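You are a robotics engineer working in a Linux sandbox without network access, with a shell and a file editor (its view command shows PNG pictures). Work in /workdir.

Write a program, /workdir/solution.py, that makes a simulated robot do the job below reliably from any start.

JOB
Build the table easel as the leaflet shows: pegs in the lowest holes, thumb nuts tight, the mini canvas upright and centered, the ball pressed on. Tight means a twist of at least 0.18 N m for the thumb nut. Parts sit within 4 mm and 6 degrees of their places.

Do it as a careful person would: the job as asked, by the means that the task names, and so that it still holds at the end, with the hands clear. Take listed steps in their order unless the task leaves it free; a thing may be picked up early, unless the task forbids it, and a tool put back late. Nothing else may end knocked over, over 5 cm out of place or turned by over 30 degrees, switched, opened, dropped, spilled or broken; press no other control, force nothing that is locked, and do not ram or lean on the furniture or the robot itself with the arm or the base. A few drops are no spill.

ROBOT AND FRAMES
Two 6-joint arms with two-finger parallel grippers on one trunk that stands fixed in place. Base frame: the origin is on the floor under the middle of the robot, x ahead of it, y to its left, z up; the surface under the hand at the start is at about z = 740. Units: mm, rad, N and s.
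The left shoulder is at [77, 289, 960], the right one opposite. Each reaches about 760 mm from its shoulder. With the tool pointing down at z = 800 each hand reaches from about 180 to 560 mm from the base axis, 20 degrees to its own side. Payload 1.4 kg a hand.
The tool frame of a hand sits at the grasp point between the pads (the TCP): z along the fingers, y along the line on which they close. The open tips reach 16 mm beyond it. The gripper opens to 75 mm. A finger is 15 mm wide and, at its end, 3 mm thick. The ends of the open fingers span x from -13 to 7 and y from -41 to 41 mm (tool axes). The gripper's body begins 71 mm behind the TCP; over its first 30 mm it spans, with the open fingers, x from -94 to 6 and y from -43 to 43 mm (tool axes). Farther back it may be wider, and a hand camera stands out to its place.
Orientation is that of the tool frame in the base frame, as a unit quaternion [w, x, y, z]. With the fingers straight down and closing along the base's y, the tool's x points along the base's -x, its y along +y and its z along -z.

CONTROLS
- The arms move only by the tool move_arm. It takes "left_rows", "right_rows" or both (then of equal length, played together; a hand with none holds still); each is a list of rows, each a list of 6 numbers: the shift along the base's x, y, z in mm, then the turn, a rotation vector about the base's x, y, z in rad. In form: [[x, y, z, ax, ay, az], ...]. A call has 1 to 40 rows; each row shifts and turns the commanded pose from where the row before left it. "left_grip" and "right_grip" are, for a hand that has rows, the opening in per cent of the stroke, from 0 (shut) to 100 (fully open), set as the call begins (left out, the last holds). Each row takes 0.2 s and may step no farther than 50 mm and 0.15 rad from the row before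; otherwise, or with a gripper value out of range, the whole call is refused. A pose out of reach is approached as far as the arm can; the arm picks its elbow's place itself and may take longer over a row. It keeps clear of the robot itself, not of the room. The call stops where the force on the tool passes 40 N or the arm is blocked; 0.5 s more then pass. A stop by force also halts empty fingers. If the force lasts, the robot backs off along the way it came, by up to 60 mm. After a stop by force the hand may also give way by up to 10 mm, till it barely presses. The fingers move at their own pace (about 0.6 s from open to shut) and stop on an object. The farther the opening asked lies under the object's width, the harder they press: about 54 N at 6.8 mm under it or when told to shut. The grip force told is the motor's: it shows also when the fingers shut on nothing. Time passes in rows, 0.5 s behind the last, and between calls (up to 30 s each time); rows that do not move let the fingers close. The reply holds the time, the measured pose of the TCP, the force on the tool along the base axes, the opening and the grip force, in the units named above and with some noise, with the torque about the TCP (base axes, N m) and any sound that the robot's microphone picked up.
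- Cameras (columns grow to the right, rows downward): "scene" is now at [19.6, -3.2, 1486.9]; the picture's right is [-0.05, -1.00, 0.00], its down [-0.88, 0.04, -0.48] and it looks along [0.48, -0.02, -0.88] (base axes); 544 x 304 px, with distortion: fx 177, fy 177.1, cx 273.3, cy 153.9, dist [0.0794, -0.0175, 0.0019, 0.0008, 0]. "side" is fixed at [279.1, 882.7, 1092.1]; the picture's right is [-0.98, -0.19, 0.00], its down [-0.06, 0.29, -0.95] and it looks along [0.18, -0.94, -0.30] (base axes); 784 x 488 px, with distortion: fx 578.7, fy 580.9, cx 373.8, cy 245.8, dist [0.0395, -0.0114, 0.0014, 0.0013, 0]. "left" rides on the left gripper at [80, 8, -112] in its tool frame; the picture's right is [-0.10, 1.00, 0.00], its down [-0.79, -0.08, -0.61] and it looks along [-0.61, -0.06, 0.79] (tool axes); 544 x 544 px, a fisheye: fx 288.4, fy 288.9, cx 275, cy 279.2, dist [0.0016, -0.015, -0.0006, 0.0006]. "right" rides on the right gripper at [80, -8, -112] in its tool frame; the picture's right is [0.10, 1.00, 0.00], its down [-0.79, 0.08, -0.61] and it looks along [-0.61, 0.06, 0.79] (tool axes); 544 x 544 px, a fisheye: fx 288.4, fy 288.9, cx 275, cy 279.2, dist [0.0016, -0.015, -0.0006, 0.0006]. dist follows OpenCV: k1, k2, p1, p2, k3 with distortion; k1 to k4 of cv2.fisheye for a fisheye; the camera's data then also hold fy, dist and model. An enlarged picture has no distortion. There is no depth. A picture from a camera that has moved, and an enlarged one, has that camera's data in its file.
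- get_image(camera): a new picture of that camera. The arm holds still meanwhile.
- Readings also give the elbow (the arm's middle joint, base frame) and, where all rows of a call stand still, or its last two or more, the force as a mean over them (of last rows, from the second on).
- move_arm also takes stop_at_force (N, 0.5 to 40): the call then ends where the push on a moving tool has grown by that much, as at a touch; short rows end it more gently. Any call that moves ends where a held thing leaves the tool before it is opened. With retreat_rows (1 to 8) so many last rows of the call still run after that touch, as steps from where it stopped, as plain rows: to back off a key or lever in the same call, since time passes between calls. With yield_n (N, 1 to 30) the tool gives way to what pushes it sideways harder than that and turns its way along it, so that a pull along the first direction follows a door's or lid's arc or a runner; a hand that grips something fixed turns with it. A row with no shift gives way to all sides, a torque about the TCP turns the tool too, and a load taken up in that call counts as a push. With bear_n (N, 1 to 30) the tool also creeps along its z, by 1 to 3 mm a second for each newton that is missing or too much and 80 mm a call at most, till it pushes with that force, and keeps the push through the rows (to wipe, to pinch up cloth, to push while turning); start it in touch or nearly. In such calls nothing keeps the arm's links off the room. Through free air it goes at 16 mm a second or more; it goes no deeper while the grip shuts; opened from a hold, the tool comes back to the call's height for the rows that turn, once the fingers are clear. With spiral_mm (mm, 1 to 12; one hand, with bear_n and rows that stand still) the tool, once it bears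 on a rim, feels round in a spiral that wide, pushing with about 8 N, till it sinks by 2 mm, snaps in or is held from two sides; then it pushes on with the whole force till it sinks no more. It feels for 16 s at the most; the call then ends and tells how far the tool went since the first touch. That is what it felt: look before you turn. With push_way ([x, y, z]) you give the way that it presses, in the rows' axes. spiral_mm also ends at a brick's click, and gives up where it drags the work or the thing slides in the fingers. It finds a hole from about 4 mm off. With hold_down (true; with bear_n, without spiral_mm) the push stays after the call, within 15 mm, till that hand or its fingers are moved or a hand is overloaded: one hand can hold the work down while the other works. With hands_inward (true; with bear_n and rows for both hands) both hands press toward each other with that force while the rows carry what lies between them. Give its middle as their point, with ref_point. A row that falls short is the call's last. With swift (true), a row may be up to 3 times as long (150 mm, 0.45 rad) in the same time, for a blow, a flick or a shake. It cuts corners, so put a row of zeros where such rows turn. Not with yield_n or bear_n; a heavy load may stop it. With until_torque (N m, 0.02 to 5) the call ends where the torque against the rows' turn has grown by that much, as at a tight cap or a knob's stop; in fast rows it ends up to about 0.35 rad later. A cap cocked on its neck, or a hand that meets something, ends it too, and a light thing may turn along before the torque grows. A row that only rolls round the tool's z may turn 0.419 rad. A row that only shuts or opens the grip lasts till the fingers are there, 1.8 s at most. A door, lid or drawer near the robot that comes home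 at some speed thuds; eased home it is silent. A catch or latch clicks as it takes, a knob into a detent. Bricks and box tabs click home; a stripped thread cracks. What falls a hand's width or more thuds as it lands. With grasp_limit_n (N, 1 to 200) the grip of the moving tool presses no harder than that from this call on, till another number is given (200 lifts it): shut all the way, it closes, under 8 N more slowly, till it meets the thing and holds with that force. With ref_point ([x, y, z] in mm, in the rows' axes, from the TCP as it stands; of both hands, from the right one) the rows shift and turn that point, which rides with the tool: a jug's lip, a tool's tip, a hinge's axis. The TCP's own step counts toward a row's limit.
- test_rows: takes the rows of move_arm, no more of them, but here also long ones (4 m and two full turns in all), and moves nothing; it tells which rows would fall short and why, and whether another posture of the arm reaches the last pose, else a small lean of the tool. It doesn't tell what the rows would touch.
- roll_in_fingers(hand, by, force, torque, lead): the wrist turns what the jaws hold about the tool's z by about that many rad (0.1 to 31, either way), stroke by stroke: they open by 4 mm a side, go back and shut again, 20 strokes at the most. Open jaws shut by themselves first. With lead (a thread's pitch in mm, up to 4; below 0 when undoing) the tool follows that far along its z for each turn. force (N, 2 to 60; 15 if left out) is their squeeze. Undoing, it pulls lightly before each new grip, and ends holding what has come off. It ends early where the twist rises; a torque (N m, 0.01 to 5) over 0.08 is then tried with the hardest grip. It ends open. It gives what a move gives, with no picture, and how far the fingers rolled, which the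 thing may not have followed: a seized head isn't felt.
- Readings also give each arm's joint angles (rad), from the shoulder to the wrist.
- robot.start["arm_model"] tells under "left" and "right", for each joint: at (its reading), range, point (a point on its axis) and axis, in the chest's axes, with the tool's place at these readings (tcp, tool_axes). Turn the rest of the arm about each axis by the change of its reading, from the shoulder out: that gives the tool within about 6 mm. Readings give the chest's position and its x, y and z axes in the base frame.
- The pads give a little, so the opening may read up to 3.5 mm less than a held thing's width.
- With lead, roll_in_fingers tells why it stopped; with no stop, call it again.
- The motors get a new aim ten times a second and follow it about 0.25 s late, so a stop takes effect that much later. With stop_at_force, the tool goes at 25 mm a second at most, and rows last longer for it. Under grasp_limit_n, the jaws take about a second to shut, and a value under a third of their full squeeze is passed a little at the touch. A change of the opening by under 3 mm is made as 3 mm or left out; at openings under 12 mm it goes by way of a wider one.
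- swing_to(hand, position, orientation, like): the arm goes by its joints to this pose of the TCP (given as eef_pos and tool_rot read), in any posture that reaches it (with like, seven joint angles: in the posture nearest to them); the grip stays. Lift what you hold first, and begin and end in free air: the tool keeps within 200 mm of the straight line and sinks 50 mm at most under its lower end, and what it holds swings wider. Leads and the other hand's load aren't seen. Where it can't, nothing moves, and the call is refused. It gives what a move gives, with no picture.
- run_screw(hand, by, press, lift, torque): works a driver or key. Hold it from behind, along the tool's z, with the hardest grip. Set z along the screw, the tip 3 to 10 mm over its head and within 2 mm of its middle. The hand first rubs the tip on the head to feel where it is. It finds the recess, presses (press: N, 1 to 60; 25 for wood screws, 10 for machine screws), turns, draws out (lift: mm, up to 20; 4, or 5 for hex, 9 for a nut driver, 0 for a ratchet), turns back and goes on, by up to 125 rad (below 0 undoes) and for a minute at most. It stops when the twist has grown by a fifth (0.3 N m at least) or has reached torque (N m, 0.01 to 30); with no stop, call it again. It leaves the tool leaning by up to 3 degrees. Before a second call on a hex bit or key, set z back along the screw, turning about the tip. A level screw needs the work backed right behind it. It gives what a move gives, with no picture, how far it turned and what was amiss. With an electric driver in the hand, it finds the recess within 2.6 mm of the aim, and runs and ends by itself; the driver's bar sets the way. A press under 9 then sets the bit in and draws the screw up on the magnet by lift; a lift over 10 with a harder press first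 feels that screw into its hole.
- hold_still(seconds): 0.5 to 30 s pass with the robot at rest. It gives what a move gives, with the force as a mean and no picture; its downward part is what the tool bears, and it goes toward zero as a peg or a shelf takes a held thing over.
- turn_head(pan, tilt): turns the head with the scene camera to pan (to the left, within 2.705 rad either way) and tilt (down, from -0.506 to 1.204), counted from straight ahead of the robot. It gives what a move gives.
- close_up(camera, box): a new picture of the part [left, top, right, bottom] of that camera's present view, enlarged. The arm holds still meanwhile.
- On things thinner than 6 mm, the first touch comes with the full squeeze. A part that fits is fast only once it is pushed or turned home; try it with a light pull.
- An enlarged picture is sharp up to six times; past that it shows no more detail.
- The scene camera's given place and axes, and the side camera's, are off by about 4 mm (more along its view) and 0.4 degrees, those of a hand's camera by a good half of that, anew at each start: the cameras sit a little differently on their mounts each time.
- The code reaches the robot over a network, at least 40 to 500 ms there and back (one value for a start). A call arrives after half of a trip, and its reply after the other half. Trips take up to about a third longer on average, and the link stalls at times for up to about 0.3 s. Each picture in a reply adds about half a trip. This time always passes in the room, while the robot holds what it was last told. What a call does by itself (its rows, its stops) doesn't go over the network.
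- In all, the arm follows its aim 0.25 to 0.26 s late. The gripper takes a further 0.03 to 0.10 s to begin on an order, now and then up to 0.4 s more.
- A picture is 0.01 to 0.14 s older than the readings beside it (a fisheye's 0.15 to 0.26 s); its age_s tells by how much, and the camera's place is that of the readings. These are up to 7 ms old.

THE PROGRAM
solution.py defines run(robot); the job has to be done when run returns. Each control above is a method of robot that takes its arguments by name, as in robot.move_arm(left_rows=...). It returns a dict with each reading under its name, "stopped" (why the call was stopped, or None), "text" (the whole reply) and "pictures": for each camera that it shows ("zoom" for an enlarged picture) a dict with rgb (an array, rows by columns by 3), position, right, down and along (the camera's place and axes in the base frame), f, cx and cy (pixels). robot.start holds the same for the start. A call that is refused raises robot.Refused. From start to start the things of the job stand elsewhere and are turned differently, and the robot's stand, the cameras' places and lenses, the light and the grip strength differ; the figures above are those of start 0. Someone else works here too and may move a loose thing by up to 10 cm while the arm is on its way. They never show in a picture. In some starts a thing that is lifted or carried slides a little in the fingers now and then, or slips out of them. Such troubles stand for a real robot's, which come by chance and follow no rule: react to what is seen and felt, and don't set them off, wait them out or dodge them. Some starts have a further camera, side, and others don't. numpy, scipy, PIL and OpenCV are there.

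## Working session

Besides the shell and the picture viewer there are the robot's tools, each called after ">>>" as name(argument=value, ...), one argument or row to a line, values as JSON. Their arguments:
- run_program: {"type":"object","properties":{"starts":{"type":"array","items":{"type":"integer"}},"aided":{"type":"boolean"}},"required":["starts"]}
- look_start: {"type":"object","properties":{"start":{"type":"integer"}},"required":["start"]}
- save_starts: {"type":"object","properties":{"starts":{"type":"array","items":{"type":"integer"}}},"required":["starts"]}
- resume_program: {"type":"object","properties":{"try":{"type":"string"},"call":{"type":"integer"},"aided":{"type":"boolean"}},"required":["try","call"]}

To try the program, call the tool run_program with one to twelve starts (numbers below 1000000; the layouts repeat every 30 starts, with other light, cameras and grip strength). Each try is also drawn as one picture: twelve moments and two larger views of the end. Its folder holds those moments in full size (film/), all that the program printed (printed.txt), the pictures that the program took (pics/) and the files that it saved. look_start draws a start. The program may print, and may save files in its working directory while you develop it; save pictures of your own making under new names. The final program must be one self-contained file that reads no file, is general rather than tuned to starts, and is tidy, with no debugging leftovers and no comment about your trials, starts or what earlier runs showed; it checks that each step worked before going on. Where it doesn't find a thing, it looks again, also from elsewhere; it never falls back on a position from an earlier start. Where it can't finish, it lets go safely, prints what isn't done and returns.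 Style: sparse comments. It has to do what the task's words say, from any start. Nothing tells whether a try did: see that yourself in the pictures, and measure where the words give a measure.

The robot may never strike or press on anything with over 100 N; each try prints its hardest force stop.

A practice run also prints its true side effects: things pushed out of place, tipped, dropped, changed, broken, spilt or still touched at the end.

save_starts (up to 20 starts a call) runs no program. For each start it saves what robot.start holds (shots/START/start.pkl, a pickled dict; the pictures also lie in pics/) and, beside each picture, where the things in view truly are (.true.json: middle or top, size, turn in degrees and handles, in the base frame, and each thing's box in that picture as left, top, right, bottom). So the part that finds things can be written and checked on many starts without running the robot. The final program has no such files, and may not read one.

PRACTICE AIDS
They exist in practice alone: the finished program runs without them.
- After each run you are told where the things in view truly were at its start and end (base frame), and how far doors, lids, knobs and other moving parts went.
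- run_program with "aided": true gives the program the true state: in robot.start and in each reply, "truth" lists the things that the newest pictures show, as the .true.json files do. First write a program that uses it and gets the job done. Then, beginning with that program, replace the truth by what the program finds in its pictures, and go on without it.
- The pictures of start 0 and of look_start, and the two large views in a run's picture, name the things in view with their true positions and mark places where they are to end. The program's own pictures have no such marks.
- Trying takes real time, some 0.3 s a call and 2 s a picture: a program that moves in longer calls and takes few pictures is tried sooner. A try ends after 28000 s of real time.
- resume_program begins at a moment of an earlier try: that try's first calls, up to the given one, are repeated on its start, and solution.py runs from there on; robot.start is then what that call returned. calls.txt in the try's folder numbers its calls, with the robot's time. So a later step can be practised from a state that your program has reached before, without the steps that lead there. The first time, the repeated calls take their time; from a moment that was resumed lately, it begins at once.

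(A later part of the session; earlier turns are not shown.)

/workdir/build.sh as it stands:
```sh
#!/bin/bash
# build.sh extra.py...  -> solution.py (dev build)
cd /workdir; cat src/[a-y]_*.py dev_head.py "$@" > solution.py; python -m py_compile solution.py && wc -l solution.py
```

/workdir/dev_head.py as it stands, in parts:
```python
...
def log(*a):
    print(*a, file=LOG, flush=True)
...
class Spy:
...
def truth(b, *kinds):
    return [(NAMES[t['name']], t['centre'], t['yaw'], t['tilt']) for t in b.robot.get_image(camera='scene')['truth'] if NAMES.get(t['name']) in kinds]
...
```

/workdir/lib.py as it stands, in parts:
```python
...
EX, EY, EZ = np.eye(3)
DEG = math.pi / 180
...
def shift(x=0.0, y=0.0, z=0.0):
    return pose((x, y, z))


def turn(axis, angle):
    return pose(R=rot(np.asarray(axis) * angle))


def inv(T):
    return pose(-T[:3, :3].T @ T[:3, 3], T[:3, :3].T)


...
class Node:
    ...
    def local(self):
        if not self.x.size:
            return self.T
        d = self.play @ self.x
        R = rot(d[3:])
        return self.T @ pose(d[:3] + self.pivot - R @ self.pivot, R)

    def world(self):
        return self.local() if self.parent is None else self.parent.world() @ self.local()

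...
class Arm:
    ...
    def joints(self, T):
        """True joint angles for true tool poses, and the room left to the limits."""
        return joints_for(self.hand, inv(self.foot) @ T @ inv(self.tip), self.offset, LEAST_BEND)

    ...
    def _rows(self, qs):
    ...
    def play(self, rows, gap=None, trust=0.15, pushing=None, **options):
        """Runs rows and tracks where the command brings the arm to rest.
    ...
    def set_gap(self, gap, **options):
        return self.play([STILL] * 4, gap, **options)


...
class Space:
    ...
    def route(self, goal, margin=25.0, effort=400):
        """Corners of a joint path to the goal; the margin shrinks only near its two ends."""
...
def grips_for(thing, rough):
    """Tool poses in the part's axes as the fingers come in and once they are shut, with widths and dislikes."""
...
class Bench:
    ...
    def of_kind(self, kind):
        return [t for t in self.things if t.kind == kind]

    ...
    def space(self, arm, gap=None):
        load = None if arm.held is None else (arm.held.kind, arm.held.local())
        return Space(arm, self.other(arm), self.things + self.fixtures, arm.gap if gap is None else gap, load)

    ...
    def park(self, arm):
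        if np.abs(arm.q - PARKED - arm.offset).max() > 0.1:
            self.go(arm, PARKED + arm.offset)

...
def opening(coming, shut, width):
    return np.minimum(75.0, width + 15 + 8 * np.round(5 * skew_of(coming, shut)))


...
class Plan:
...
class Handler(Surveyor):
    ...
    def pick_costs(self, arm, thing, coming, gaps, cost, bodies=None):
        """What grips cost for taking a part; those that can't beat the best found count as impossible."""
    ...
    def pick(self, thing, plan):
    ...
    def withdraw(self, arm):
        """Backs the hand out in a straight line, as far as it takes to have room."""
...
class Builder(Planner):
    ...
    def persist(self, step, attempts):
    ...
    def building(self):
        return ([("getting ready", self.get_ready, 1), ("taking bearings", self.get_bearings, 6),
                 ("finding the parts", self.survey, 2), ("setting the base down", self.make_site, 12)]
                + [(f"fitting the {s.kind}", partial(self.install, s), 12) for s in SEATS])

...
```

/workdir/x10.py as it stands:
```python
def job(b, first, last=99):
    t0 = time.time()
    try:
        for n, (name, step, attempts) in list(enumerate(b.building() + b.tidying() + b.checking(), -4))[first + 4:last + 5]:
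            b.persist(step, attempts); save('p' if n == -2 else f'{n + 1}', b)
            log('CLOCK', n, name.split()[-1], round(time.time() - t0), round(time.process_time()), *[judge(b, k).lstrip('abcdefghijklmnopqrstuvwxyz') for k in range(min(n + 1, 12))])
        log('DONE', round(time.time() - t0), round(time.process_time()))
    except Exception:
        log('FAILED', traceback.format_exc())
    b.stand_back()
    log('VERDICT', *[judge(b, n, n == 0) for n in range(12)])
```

```bash
cd /workdir && cat src/g_arm.py src/j_bench.py
```

```text
# ---------------------------------------------------------------- an arm and the errors of its readings

# Shift and turn of the arm's foot and of its tool, joint offsets, and joint sag per N m.
ERROR_MEAN = np.r_[np.zeros(18), np.array([0, 0.03, 0.02, 0.33, 1.1, 0]) * DEG]
ERROR_SPREAD = np.r_[(12, 6, 6, 1, 1.5, 1.5) * MM_DEG, (1.3, 1.3, 1.3, 0.3, 0.3, 1) * MM_DEG,
                     np.array([1.3, 1, 0.7, 4.5, 1.3, 1.3, 0, 0.03, 0.04, 0.12, 0.25, 0]) * DEG]
SCATTER = np.diag(((0.6, 0.6, 0.6, 0.12, 0.12, 0.15) * MM_DEG) ** 2)
BACKLASH = 0.11 * DEG
LINK_WEIGHTS = np.array([14.4, 9.6, 4.6, 3.9, 6.9])
PARKED = np.array([-0.7, 0, 1.5, 1.4, 1.57, 0])
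STILL = [0.0] * 6
OCTAHEDRON = np.vstack([np.eye(3), -np.eye(3)])


def weight_torques(hand, q):
    P, A, T = chain(hand, q)
    centres = np.concatenate([(P[..., 1:4, :] + P[..., 2:5, :]) / 2, P[..., 4:5, :], apply(T, [(-40, 0, -80)])], -2)
    carried = np.triu(np.ones((6, 5)), -1) * LINK_WEIGHTS
    lever = (carried @ centres - carried.sum(1)[:, None] * P) / 1000
    return lever[..., 0] * A[..., 1] - lever[..., 1] * A[..., 0]


class Arm:
    """Moves one arm in true coordinates; its error model is learnt from what its camera sees."""

    def __init__(self, robot, hand):
        self.robot, self.hand = robot, hand
        self.slack, self.q_read = 0.0, np.delete(robot.start[hand + "_joint angles"], 2)
        self.tool, self.held = Node(np.eye(4)), None
        self.fingers, self.body = Node(np.eye(4), self.tool), Node(np.eye(4), self.tool, HAND_BODY)
        self.forget()
        self.take(robot.start)
        self.aim, self.aim_votes = self.read, 5
        self.full_view = View(robot.start["pictures"][hand])
        self.lens = Node(inv(self.read) @ self.full_view.T, self.tool, play=[2, 2, 3.3, 0.25, 0.25, 0.25])
        self.full_view.node = self.lens

    def forget(self):
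        self.x, self.cov, self.sightings = np.zeros(24), np.eye(24), []
        self.foot, self.tip, self.offset, self.sag = self._unpack(self.x)
        self.bias, self.bias_at = np.zeros(6), np.zeros(6)
        self._locate()

    def _unpack(self, x):
        p, root = ERROR_MEAN + ERROR_SPREAD * x, shift(60, 300 * SIDE[self.hand], 960)
        return root @ pose(p[:3], rot(p[3:6])) @ inv(root), pose(p[6:9], rot(p[9:12])), p[12:18], p[18:]

    def model(self, q_read, x):
        foot, tip, offset, sag = self._unpack(x)
        return foot @ chain(self.hand, q_read + offset + sag * weight_torques(self.hand, q_read))[2] @ tip

    def slopes(self, q_read):
        T = self.model(q_read, self.x)
        return np.stack([gap_between(T, self.model(q_read, self.x + 1e-3 * e)) * 1e3 for e in np.eye(24)], -1)

    def links(self, q):
        P, A, T = chain(self.hand, q)
        return apply(self.foot, P), A @ self.foot[:3, :3].T, self.foot @ T @ self.tip

    def joints(self, T):
        """True joint angles for true tool poses, and the room left to the limits."""
        return joints_for(self.hand, inv(self.foot) @ T @ inv(self.tip), self.offset, LEAST_BEND)

    def _bias(self, q):
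        return self.bias * math.exp(-((q - self.bias_at) ** 2).sum() / 0.5)

    def _locate(self):
        self.q = self.q_read + self.offset + self.sag * weight_torques(self.hand, self.q_read)
        self.q[0] += self.slack
        self.T = stepped(self.links(self.q)[2], self._bias(self.q))
        self.tool.put(self.T)

    def take(self, reply):
        self.read = from_reading(reply[self.hand + "_eef_pos"], reply[self.hand + "_tool_rot"])
        q, told = joints_for(self.hand, self.read)[0], np.delete(reply[self.hand + "_joint angles"], 2)
        q = q if np.abs(q - told).max() < 0.2 else told
        self.slack = float(np.clip(self.slack - (q[0] - self.q_read[0]), -BACKLASH, BACKLASH))
        self.q_read = q
        self._locate()
        self.gap = reply[self.hand + "_finger_gap"]
        self.stopped = reply["stopped"] or ("out of reach" if "out of reach" in reply["text"] else None)
        self.force = np.array(reply.get(self.hand + "_mean force", reply[self.hand + "_wrist_force"]))
        self.fingers.shape = finger_shape(self.gap)
        return reply

    def snap(self, points=None):
        """A picture from the hand, enlarged around the given points; the tool is left loose for fitting."""
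        box = points is not None and self.full_view.box_around(apply(inv(self.lens.world()), points))
        if box:
            view = View(self.robot.close_up(camera=self.hand, box=box)["pictures"]["zoom"])
        else:
            view = View(self.robot.get_image(camera=self.hand)["pictures"][self.hand])
        view.node = self.lens
        self.loosen()
        return view

    def loosen(self):
        J, own = self.slopes(self._q_taut()), np.kron(np.eye(2), self.T[:3, :3].T)
        self.tool.put(self.T, play=own @ np.linalg.cholesky(J @ self.cov @ J.T + 2 * SCATTER))

    def _q_taut(self):
        return self.q_read + self.slack * np.eye(6)[0]

    def learn(self, fit, lasting=True):
        """Takes over the tool pose found by a fit, and refines the error model with it."""
        T, tool = self.tool.world(), self.tool
        if lasting:
            inverse = np.linalg.inv(fit.own_cov(tool))
            spread = np.linalg.inv(inverse - 0.98 * np.eye(6))
            play = np.kron(np.eye(2), tool.T[:3, :3]) @ tool.play
            weight = np.linalg.inv(np.linalg.cholesky(play @ spread @ play.T + SCATTER))
            self.sightings.append((self._q_taut(), stepped(tool.T, play @ spread @ inverse @ tool.x), weight))
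            self._refit()
        self.bias = np.zeros(6)
        self._locate()
        self.bias, self.bias_at = gap_between(self.T, T), self.q
        self._locate()

    def _refit(self):
        q, seen, weight = (np.array(v) for v in zip(*self.sightings))
        for _ in range(3):
            r = (weight @ gap_between(self.model(q, self.x), seen)[..., None])[..., 0]
            trust = 1 / np.sqrt(1 + (r ** 2).sum(1) / 30)
            trust[-1] = max(trust[-1], len(q) < 4)
            J, r = (weight @ self.slopes(q) * trust[:, None, None]).reshape(-1, 24), (r * trust[:, None]).ravel()
            self.cov = np.linalg.inv(J.T @ J + np.eye(24))
            self.x = self.x + self.cov @ (J.T @ r - self.x)
        self.foot, self.tip, self.offset, self.sag = self._unpack(self.x)

    def _rows(self, qs):
        q_read = qs - self.offset - self.sag * weight_torques(self.hand, qs - self.offset)
        slack, last = self.slack, self.q[0]
        for q, row in zip(qs, q_read):
            slack, last = float(np.clip(slack - 2 * (q[0] - last), -BACKLASH, BACKLASH)), q[0]
            row[0] -= slack
        poses = np.concatenate([self.aim[None], chain(self.hand, q_read)[2]])
        rows = []
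        for d in gap_between(poses[:-1], poses[1:]):
            n = int(max(norm(d[:3]) / 45, norm(d[3:]) / 0.14)) + 1
            rows += [list(d / n)] * n
        return rows

    def play(self, rows, gap=None, trust=0.15, pushing=None, **options):
        """Runs rows and tracks where the command brings the arm to rest.

        trust is the weight of the last reading, which tells nothing along a direction of pushing.
        """
        if gap is not None:
            options[self.hand + "_grip"] = float(np.clip(gap / 0.75, 0, 100))
        for i in range(0, len(rows), 40):
            reply = self.take(self.robot.move_arm(**{self.hand + "_rows": rows[i:i + 40]}, **options))
            if self.stopped or "bear_n" in options:
                self.lose_aim()
                return reply
            for row in rows[i:i + 40]:
                self.aim = stepped(self.aim, np.array(row))
        if trust and np.any(rows):
            self.aim_votes += 1
            d = gap_between(self.aim, self.read)
            if pushing is not None:
                d[:3] -= (d[:3] @ pushing) * pushing
            self.aim = stepped(self.aim, d * max(trust, 1 / self.aim_votes))
        return reply

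    def lose_aim(self):
        self.aim, self.aim_votes = self.read, 0

    def follow(self, corners, gap=None):
        qs, last = [], self.q
        for q in corners:
            n = int(np.abs(q - last).max() / 0.07) + 2
            ease = np.linspace(0, 1, n + 1)[1:]
            qs += [last + (q - last) * (0.5 * t + 0.5 * t * t * (3 - 2 * t)) for t in ease] + [q]
            last = q
        return self.play(self._rows(np.array(qs)) + [STILL], gap)

    def trace(self, poses, rest=2, wait=0, **options):
        """Moves through true tool poses, with rows of standing still before and after."""
        poses = np.array([stepped(P, -self._bias(q)) for P, q in zip(poses, self.joints(poses)[0])])
        q = self.joints(poses)[0]
        if "stop_at_force" in options:
            # The straighter the elbow, the larger the force that the joints' friction passes for.
            friction = 4 / math.sin((q[:, 2].min() - FORE_BEND) / 2)
            options["stop_at_force"] = max(options["stop_at_force"], friction)
        return self.play([STILL] * wait + self._rows(q) + [STILL] * rest, **options)

    def slide(self, T, step=12.0, rest=2, **options):
        d = gap_between(self.T, T)
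        return self.trace(line(self.T, T, int(max(norm(d[:3]), 300 * norm(d[3:])) / step) + 1)[1:], rest, **options)

    def set_gap(self, gap, **options):
        return self.play([STILL] * 4, gap, **options)


# ---------------------------------------------------------------- the workbench as the robot knows it

class Trouble(Exception):
    pass


def lying_play(T, across, angle):
    """Play of a thing that can only slide and spin on the table."""
    return np.kron(np.eye(2), T[:3, :3].T)[:, [0, 1, 5]] * (across, across, angle * DEG)


def new_thing(kind, T, across=3.0, angle=2.0):
    thing = Node(T, shape=SHAPES[kind]).put(T, play=lying_play(T, across, angle))
    thing.kind, thing.doubted, thing.fallen, thing.taken_from = kind, False, False, T
    return thing


def middle(thing):
    return apply(thing.world(), thing.shape.centre)


class Bench:
    def __init__(self, robot):
        self.robot, self.things, self.fixtures, self.reserved, self.failed_grips = robot, [], [], [], []
        self.edge = self.ends = self.head = self.tiles = self.overview_views = self.holder_home = None
        self.arms = [Arm(robot, hand) for hand in SIDE]
        self.rng, self.dropped, self.aligned = np.random.default_rng(1), set(), False

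    def of_kind(self, kind):
        return [t for t in self.things if t.kind == kind]

    def base(self):
        return self.of_kind("base")[0]

    def other(self, arm):
        return self.arms[1 - self.arms.index(arm)]

    def space(self, arm, gap=None):
        load = None if arm.held is None else (arm.held.kind, arm.held.local())
        return Space(arm, self.other(arm), self.things + self.fixtures, arm.gap if gap is None else gap, load)

    def go(self, arm, q, gap=None, margins=(25, 12, 5)):
        space = self.space(arm, None if gap is None else max(gap, arm.gap))
        for margin in margins:
            corners = space.route(q, margin)
            if corners:
                arm.follow(corners, gap)
                if arm.stopped and (arm.stopped != "out of reach" or np.abs(arm.q - q).max() > 0.05):
                    raise Trouble(f"the {arm.hand} arm was stopped: {arm.stopped}")
                return
        raise Trouble(f"no free way for the {arm.hand} arm")

    def park(self, arm):
        if np.abs(arm.q - PARKED - arm.offset).max() > 0.1:
            self.go(arm, PARKED + arm.offset)

    def hands(self):
        return [part for arm in self.arms for part in (arm.fingers, arm.body)]

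    def fit(self, views, targets, reach, rounds=3):
        return Fit(views, targets, self.things + self.hands(), reach, rounds)

    def in_sight(self, view, things):
        seen = apply(inv(view.node.world()), [middle(t) for t in things])
        return [t for t, p in zip(things, seen) if p[2] > 0.62 * norm(p) and norm(p) < 550]

    def aim_camera(self, arm):
        """Finds how the camera sits on its mount from where the fingers show."""
        view = arm.full_view
        for _ in range(3):
            fit = Fit([view], [arm.fingers], reach=11, rounds=4)
            if fit.quality(arm.fingers) > 0.7:
                fit.keep(arm.lens)
                break
            arm.lens.x[:] = 0
            arm.follow([PARKED + self.rng.uniform(-0.4, 0.4) * np.eye(6)[5]])
            view = arm.snap()
            arm.tool.loosen()
        arm.lens.loosen()

    def viewpoints(self, arm, point, count, near, far, rise=1.0):
        """Random joint angles from which the hand's camera sees the point."""
        rng = self.rng
        away = np.c_[rng.normal(size=(count, 2)), np.full(count, rise)]
        away /= norm(away, axis=1, keepdims=True)
        angles = np.c_[np.arctan2(-away[:, 1], -away[:, 0]), np.arccos(-away[:, 2]), rng.uniform(0, 7, count)]
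        aside = np.c_[-rng.uniform(0.25, 0.6, count), rng.uniform(-0.4, 0.4, count)]
        C = np.tile(np.eye(4), (count, 1, 1))
        C[:, :3, :3] = (Rotation.from_euler("ZYZ", angles) * Rotation.from_euler("XY", aside)).as_matrix()
        C[:, :3, 3] = point + away * rng.uniform(near, far, (count, 1))
        q, room = arm.joints(C @ inv(arm.lens.T))
        return q[room > 0.15]

    def calibrate(self, arm):
        """Learns the arm's errors by looking at the larger parts from the most telling postures."""
        marks = [t for t in self.things if t.kind in ("base", "ledge", "rail", "mast", "upright")]
        good = bad = 0
        for _ in range(20):
            handy = min(marks, key=lambda t: self.rng.uniform(0, 250) - SIDE[arm.hand] * middle(t)[1])
            mark = self.base() if good < 5 else handy
            q = self.viewpoints(arm, middle(mark), 500, 220, 380)[:60]
            q = q[self.space(arm).gaps(q) >= FAR] if len(q) else q
            if not len(q):
                continue
            J = arm.slopes(q) / (np.sqrt(np.diag(SCATTER)))[:, None]
            gain = np.linalg.slogdet(np.eye(6) + J @ arm.cov @ np.swapaxes(J, 1, 2))[1]
            self.go(arm, q[np.argmax(gain - 0.6 * np.abs(q - arm.q).max(1))], margins=(FAR - 1, 30))
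            view = arm.snap()
            doubt = 4 * math.sqrt(np.trace(arm.tool.play[:3] @ arm.tool.play[:3].T)) + 3
            self.fit([view], [mark], min(45, 1.5 * doubt), 2)
            seen = self.in_sight(view, self.things)
            fit = self.fit([view], seen, 7)
            log("calibrate", arm.hand, mark.kind, round(doubt, 1), [(t.kind, round(float(fit.quality(t)), 2)) for t in seen],
                arm.tool.play @ arm.tool.x / MM_DEG)
            if fit.quality(mark) > 0.6:
                for t in seen:
                    if t.x.size and fit.quality(t) > 0.6:
                        fit.keep(t)
                arm.learn(fit)
                good += 1
            else:
                bad += 1
            for t in seen:
                t.x[:] = 0
            if good == 8 or bad == 3:
                break
        if good < 3 + bad:
            raise Trouble(f"the {arm.hand} hand's camera doesn't find the parts where the head saw them")
        self.park(arm)
```

View /workdir/runs/062_start114/film.png

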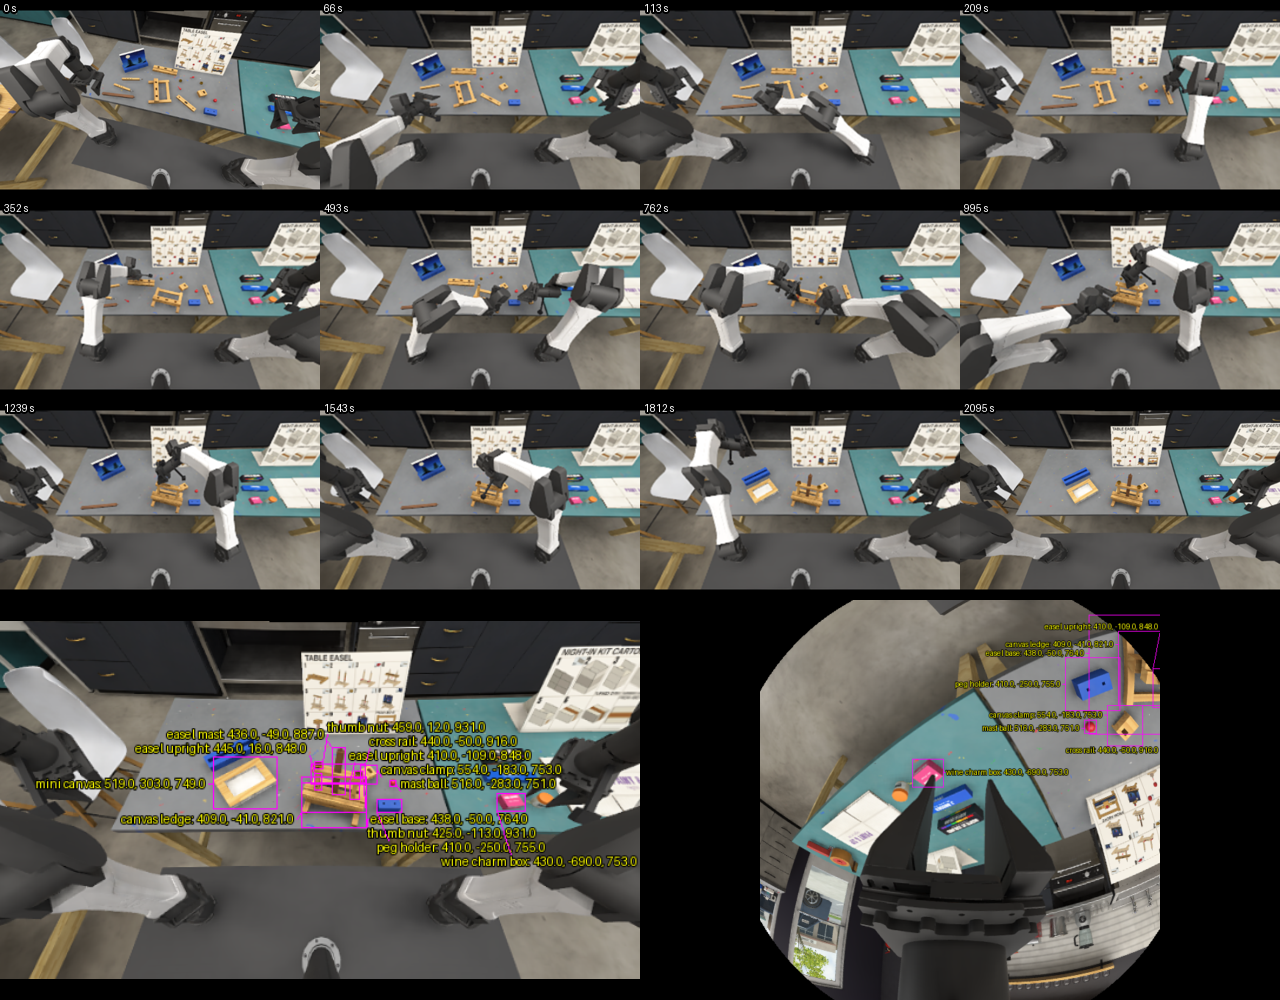

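```bash
cd /workdir && cat src/h_plan.py src/b_kin.py; cat x21.py; grep -h 'left the tool' runs/0[3-7]*/log.txt | grep '#' | sed 's/.*row \([0-9]*\).*/\1/' | sort -n | uniq -c | tr '\n' ';'
```

```text
# ---------------------------------------------------------------- room to move

FAR = 45.0
PLATFORM = Node(np.eye(4), shape=Shape(BLACK).box((-100, 170), (-440, 440), (790, 860))
                .box((-80, 40), (-50, 50), (860, 1600)).done())
LIMB_RADII = np.r_[np.full(6, 55.0), np.linspace(52, 42, 7), 38, 38]
BULK_POINTS = np.array([(-44, 0, -130), (-44, 0, -70), (-10, 0, -15), (88, 0, -117), (35, 0, -122)], float)
BULK_RADII = np.array([45.0, 72, 52, 26, 22])


def limb_balls(arm, P, A):
    upper, fore = np.linspace(0, 1, 7)[:6, None], np.linspace(0, 1, 7)[:, None]
    return np.concatenate([P[:, 1:2] * (1 - upper) + P[:, 2:3] * upper, P[:, 2:3] * (1 - fore) + P[:, 3:4] * fore,
                           P[:, 4:5], P[:, 4:5] + 60 * SIDE[arm.hand] * A[:, 4:5]], 1)


def ball_gaps(a, ra, b, rb):
    return (norm(a[:, :, None] - b[:, None], axis=-1) - ra[:, None] - rb).min((1, 2))


def cloud_gaps(points, radii, T, bodies):
    """The least distance between the bodies and a cloud of balls carried along the poses T."""
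    best, middle = np.full(len(T), FAR), (points.min(0) + points.max(0)) / 2
    size, centres = (norm(points - middle, axis=1) + radii).max(), apply(T, [middle])[:, 0]
    for body in bodies:
        back, shape = inv(body.world()), body.shape
        c = apply(back, centres)
        near = np.flatnonzero(norm(np.maximum(0, np.maximum(shape.low - c, c - shape.high)), axis=1) < size + FAR)
        for k in batches(len(near), 100000 // len(points)):
            own = apply(back @ T[near[k]], points)
            boxed = np.maximum(shape.low - own, own - shape.high)
            boxed = np.maximum(np.maximum(boxed[..., 0], boxed[..., 1]), boxed[..., 2]) - radii
            i, j = np.nonzero(boxed < FAR)
            if i.size:
                exact = np.maximum(shape.distance(own[i, j]) - radii[j], boxed[i, j])
                np.minimum.at(best, near[k[i]], exact)
    return best


def table_gaps(points, radii, T):
    return (T[:, 2, :3] @ points.T - radii).min(1) + T[:, 2, 3] - TABLE


def hand_gaps(T, gap, bodies, tip_grace=0.0):
    points = HAND_POINTS + np.outer(HAND_SLIDE * gap, EY)
    best = cloud_gaps(points, HAND_RADII, T, bodies)
    return np.minimum(best, table_gaps(points, HAND_RADII - tip_grace * (points[:, 2] > -12), T))


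def part_gaps(kind, T, bodies, table=True):
    points = CLOUDS[kind]
    best = cloud_gaps(points, np.zeros(len(points)), T, bodies)
    return np.minimum(best, table_gaps(points, 0, T)) if table else best


class Space:
    """What one arm has to keep clear of, as it is now or with the given opening and load."""

    def __init__(self, arm, other, bodies, gap, load=None, other_q=None):
        self.arm, self.gap, self.load = arm, gap, load
        self.bodies = [b for b in bodies if b is not arm.held] + [PLATFORM]
        self.other = None
        if other is not None:
            P, A, T = other.links(other.q[None] if other_q is None else other_q)
            self.other = np.concatenate([limb_balls(other, P, A), apply(T, BULK_POINTS)], 1).reshape(1, -1, 3)
            self.other_radii = np.tile(np.r_[LIMB_RADII, BULK_RADII], len(T)) + 15

    def limbs(self, q):
        P, A, T = self.arm.links(q)
        balls, bulk = limb_balls(self.arm, P, A), apply(T, BULK_POINTS)
        best = np.minimum((balls[..., 2] - LIMB_RADII).min(1) - TABLE,
                          ball_gaps(bulk, BULK_RADII, balls[:, :10], LIMB_RADII[:10]))
        # Close to the arm's first axis, the wrist can't be steered by poses.
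        best = np.minimum(best, ((P[:, 4] - P[:, 0]) * (P[:, 1] - P[:, 0])).sum(1) / 20 - 70)
        for body in self.bodies:
            own = apply(inv(body.world()), balls[:, 3:])
            boxed = norm(np.maximum(0, np.maximum(body.shape.low - own, own - body.shape.high)), axis=-1)
            if (boxed - LIMB_RADII[3:]).min() < FAR:
                exact = np.maximum(body.shape.distance(own.reshape(-1, 3)).reshape(boxed.shape), boxed)
                best = np.minimum(best, (exact - LIMB_RADII[3:]).min(1))
        if self.other is not None:
            best = np.minimum(best, ball_gaps(np.concatenate([balls, bulk], 1), np.r_[LIMB_RADII, BULK_RADII],
                                              self.other, self.other_radii))
        if self.load is not None:
            points = apply(T @ self.load[1], CLOUDS[self.load[0]][::6])
            best = np.minimum(best, ball_gaps(points, np.zeros(points.shape[1]), balls[:, :13], LIMB_RADII[:13]))
            if self.other is not None:
                best = np.minimum(best, ball_gaps(points, np.zeros(points.shape[1]), self.other, self.other_radii))
        return best

    def gaps(self, q):
        T = self.arm.links(q)[2]
        best = np.minimum(self.limbs(q), hand_gaps(T, self.gap, self.bodies))
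        if self.load is not None:
            best = np.minimum(best, part_gaps(self.load[0], T @ self.load[1], self.bodies))
        return best

    def route(self, goal, margin=25.0, effort=400):
        """Corners of a joint path to the goal; the margin shrinks only near its two ends."""
        ends = np.array([self.arm.q, goal])
        spare = self.gaps(ends) - 1.5

        def free(a, b):
            q = a + (b - a) * np.linspace(0, 1, int(np.abs(b - a).max() / 0.03) + 2)[1:, None]
            need = np.minimum(margin, (spare + 70 * norm(q[:, None] - ends, axis=-1)).min(1))
            return all((self.gaps(q[k::4]) >= need[k::4]).all() for k in (2, 0, 1, 3) if k < len(q))

        if free(*ends):
            return [goal]
        rng = np.random.default_rng(0)
        low, high = Q_LOW + self.arm.offset + 0.08, Q_HIGH + self.arm.offset - 0.08
        low[2] = 0.55
        trees = [[(ends[0], None)], [(ends[1], None)]]
        for i in range(effort):
            side = i % 2
            aim = ends[0] + rng.uniform() * (goal - ends[0]) + rng.normal(size=6) * rng.uniform(0.15, 0.9)
            aim[1] -= 0.25 * rng.uniform()
            aim = np.clip(aim, low, high)
            twig = min(trees[side], key=lambda t: norm(t[0] - aim))
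            aim = twig[0] + (aim - twig[0]) * min(1.0, rng.uniform(0.3, 1.5) / norm(aim - twig[0]))
            if not free(twig[0], aim):
                continue
            trees[side].append((aim, twig))
            meet = min(trees[1 - side], key=lambda t: norm(t[0] - aim))
            if free(aim, meet[0]):
                halves = [[], []]
                for half, twig in ((halves[side], trees[side][-1]), (halves[1 - side], meet)):
                    while twig is not None:
                        half.append(twig[0])
                        twig = twig[1]
                corners, path = halves[0][::-1] + halves[1], [0]
                while path[-1] < len(corners) - 1:
                    at = path[-1]
                    path.append(next(j for j in range(len(corners) - 1, at, -1)
                                     if j == at + 1 or free(corners[at], corners[j])))
                return [corners[j] for j in path[1:]]
        return None


# ---------------------------------------------------------------- arm kinematics

UPPER, FORE, FORE_BEND, WRIST, HAND, CRANK = 264.0, 252.24, 0.2402, 74.0, 166.4, 44.0
Q_LOW = np.array([-2.583, -1.535, 0.035, -1.535, 0.035, -2.059])
Q_HIGH = np.array([3.019, 2.059, 3.054, 1.535, 3.106, 2.059])
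SIDE = {"left": 1.0, "right": -1.0}
# An elbow that is straighter than this may snap through, which throws the hand down.
LEAST_BEND = 0.34


def chain(hand, q):
    """Joint points, joint axes and tool pose for six joint angles (or a stack of them)."""
    s = SIDE[hand]
    q = np.moveaxis(np.asarray(q, float), -1, 0)[..., None]
    out = np.cos(q[0]) * EX - s * np.sin(q[0]) * EY
    n = s * np.sin(q[0]) * EX + np.cos(q[0]) * EY

    def way(a):
        return np.sin(a) * out + np.cos(a) * EZ

    root = 0 * out + (60.0, 300.0 * s, 960.0)
    shoulder = root + 20 * out
    elbow = shoulder + UPPER * way(q[1])
    knuckle = elbow + FORE * way(q[1] + q[2] - FORE_BEND)
    pitch, tilt, roll = q[1] + q[2] + q[3], s * (q[4] - math.pi / 2), -s * q[5]
    d, a = way(pitch), way(pitch - math.pi / 2)
    wrist = knuckle + WRIST * d
    z, y0 = np.cos(tilt) * d + np.sin(tilt) * n, np.cos(tilt) * n - np.sin(tilt) * d
    x, y = np.sin(roll) * y0 - np.cos(roll) * a, np.cos(roll) * y0 + np.sin(roll) * a
    tool = np.zeros(out.shape[:-1] + (4, 4))
    tool[..., :3, :] = np.stack([x, y, z, wrist + HAND * z + CRANK * x], -1)
    tool[..., 3, 3] = 1
    points = np.stack([root, shoulder, elbow, knuckle, wrist, wrist], -2)
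    return points, np.stack([0 * out - s * EZ, n, n, n, s * a, -s * z], -2), tool


def joints_for(hand, T, offset=0.0, least_bend=0.0):
    """Elbow-up joint angles for a tool pose (or a stack), and the room (rad) left to the nearest limit."""
    s = SIDE[hand]
    x, z = T[..., :3, 0], T[..., :3, 2]
    w = T[..., :3, 3] - HAND * z - CRANK * x - (60.0, 300.0 * s, 960.0)
    az = np.arctan2(w[..., 1], w[..., 0])

    def in_arm_plane(v):
        return (v[..., 0] * np.cos(az) + v[..., 1] * np.sin(az), v[..., 1] * np.cos(az) - v[..., 0] * np.sin(az),
                v[..., 2])

    (z_out, z_side, z_up), (x_out, x_side, x_up) = in_arm_plane(z), in_arm_plane(x)
    tilt, pitch = np.arcsin(np.clip(z_side, -1, 1)), np.arctan2(z_out, z_up) % (2 * math.pi)
    sin, cos = np.sin(pitch), np.cos(pitch)
    r, h = np.hypot(w[..., 0], w[..., 1]) - 20 - WRIST * sin, w[..., 2] - WRIST * cos
    span = np.hypot(r, h)
    bend = np.arccos(np.clip((span ** 2 - UPPER ** 2 - FORE ** 2) / (2 * UPPER * FORE), -1, math.cos(least_bend)))
    q2 = np.arctan2(r, h) - np.arctan2(FORE * np.sin(bend), UPPER + FORE * np.cos(bend))
    q3 = bend + FORE_BEND
    roll = np.arctan2(np.cos(tilt) * x_side - z_side * (sin * x_out + cos * x_up), cos * x_out - sin * x_up)
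    q = np.stack([-s * az, q2, q3, pitch - q2 - q3, math.pi / 2 + s * tilt, -s * roll], -1)
    room = np.minimum(q - offset - Q_LOW, Q_HIGH - q + offset).min(-1)
    return q, np.minimum(room, (UPPER + FORE - 7 - span) / 72)
def run(robot):
    b, more = load(robot, '067_start162/state_t338.pkl')
    b.free_hands(); b.survey()
    log('TRUTH', truth(b, 'rail'))
    job(b, 5, 5)
      1 1;      2 3;      5 4;      9 5;      1 6;      1 7;      2 8;      1 9;      2 19;      1 22;      1 26;      1 27;      1 28;      1 30;      1 31;      1 33;      1 34;      2 40;
```

```bash
cd /workdir && cat > x22.py <<'E'
import random
def drop_canvas(b, arm, q, k):
    corners = b.space(arm).route(q, 25) or [q]
    qs, last = [], arm.q
    for c in corners:
        n = int(np.abs(c - last).max() / 0.07) + 2
        ease = np.linspace(0, 1, n + 1)[1:]
        qs += [last + (c - last) * (0.5 * t + 0.5 * t * t * (3 - 2 * t)) for t in ease] + [c]
        last = c
    rows = arm._rows(np.array(qs))
    if k: arm.play(rows[:k])
    log('DROP at', k, len(rows), arm.held.world()[:3].round(2).tolist())
    arm.play(rows[k:k + 4], arm.gap + 5)
    arm.set_gap(0)
def run(robot):
    b = Builder(Spy(robot))
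    for name, step, attempts in b.building()[:3]: b.persist(step, attempts)
    thing = b.of_kind('canvas')[0]
    coming, shut, width, dislike = grips_for(thing, True)
    arm = b.arms[0]
    cost = b.pick_costs(arm, thing, coming, opening(coming, shut, width), dislike)
    i = cost.argmin()
    b.pick(thing, Plan(cost[i], arm, coming[i], shut[i], width[i], None))
    T = thing.world()
    goal = shift(400, 120, 880) @ turn(EZ, 2.9 if T[0, 0] < 0 else -1.0) @ turn(EX, -10 * DEG) @ inv(thing.local())
    opts = [shift(400, 120, 880) @ turn(EZ, a) @ turn(EX, -10 * DEG) @ inv(thing.local()) for a in (1.6, 2.9, 0.7, 2.2)]
    q, room = arm.joints(np.array(opts))
    drop_canvas(b, arm, q[room.argmax()], random.choice([0, 1, 2, 3, 4]))
    arm.held = None
    b.things.remove(thing)
    b.withdraw(arm); b.park(arm)
    log('TRUTH', truth(b, 'canvas', 'holder'))
E
./build.sh x10.py x22.py
```

```text
3182 solution.py
```

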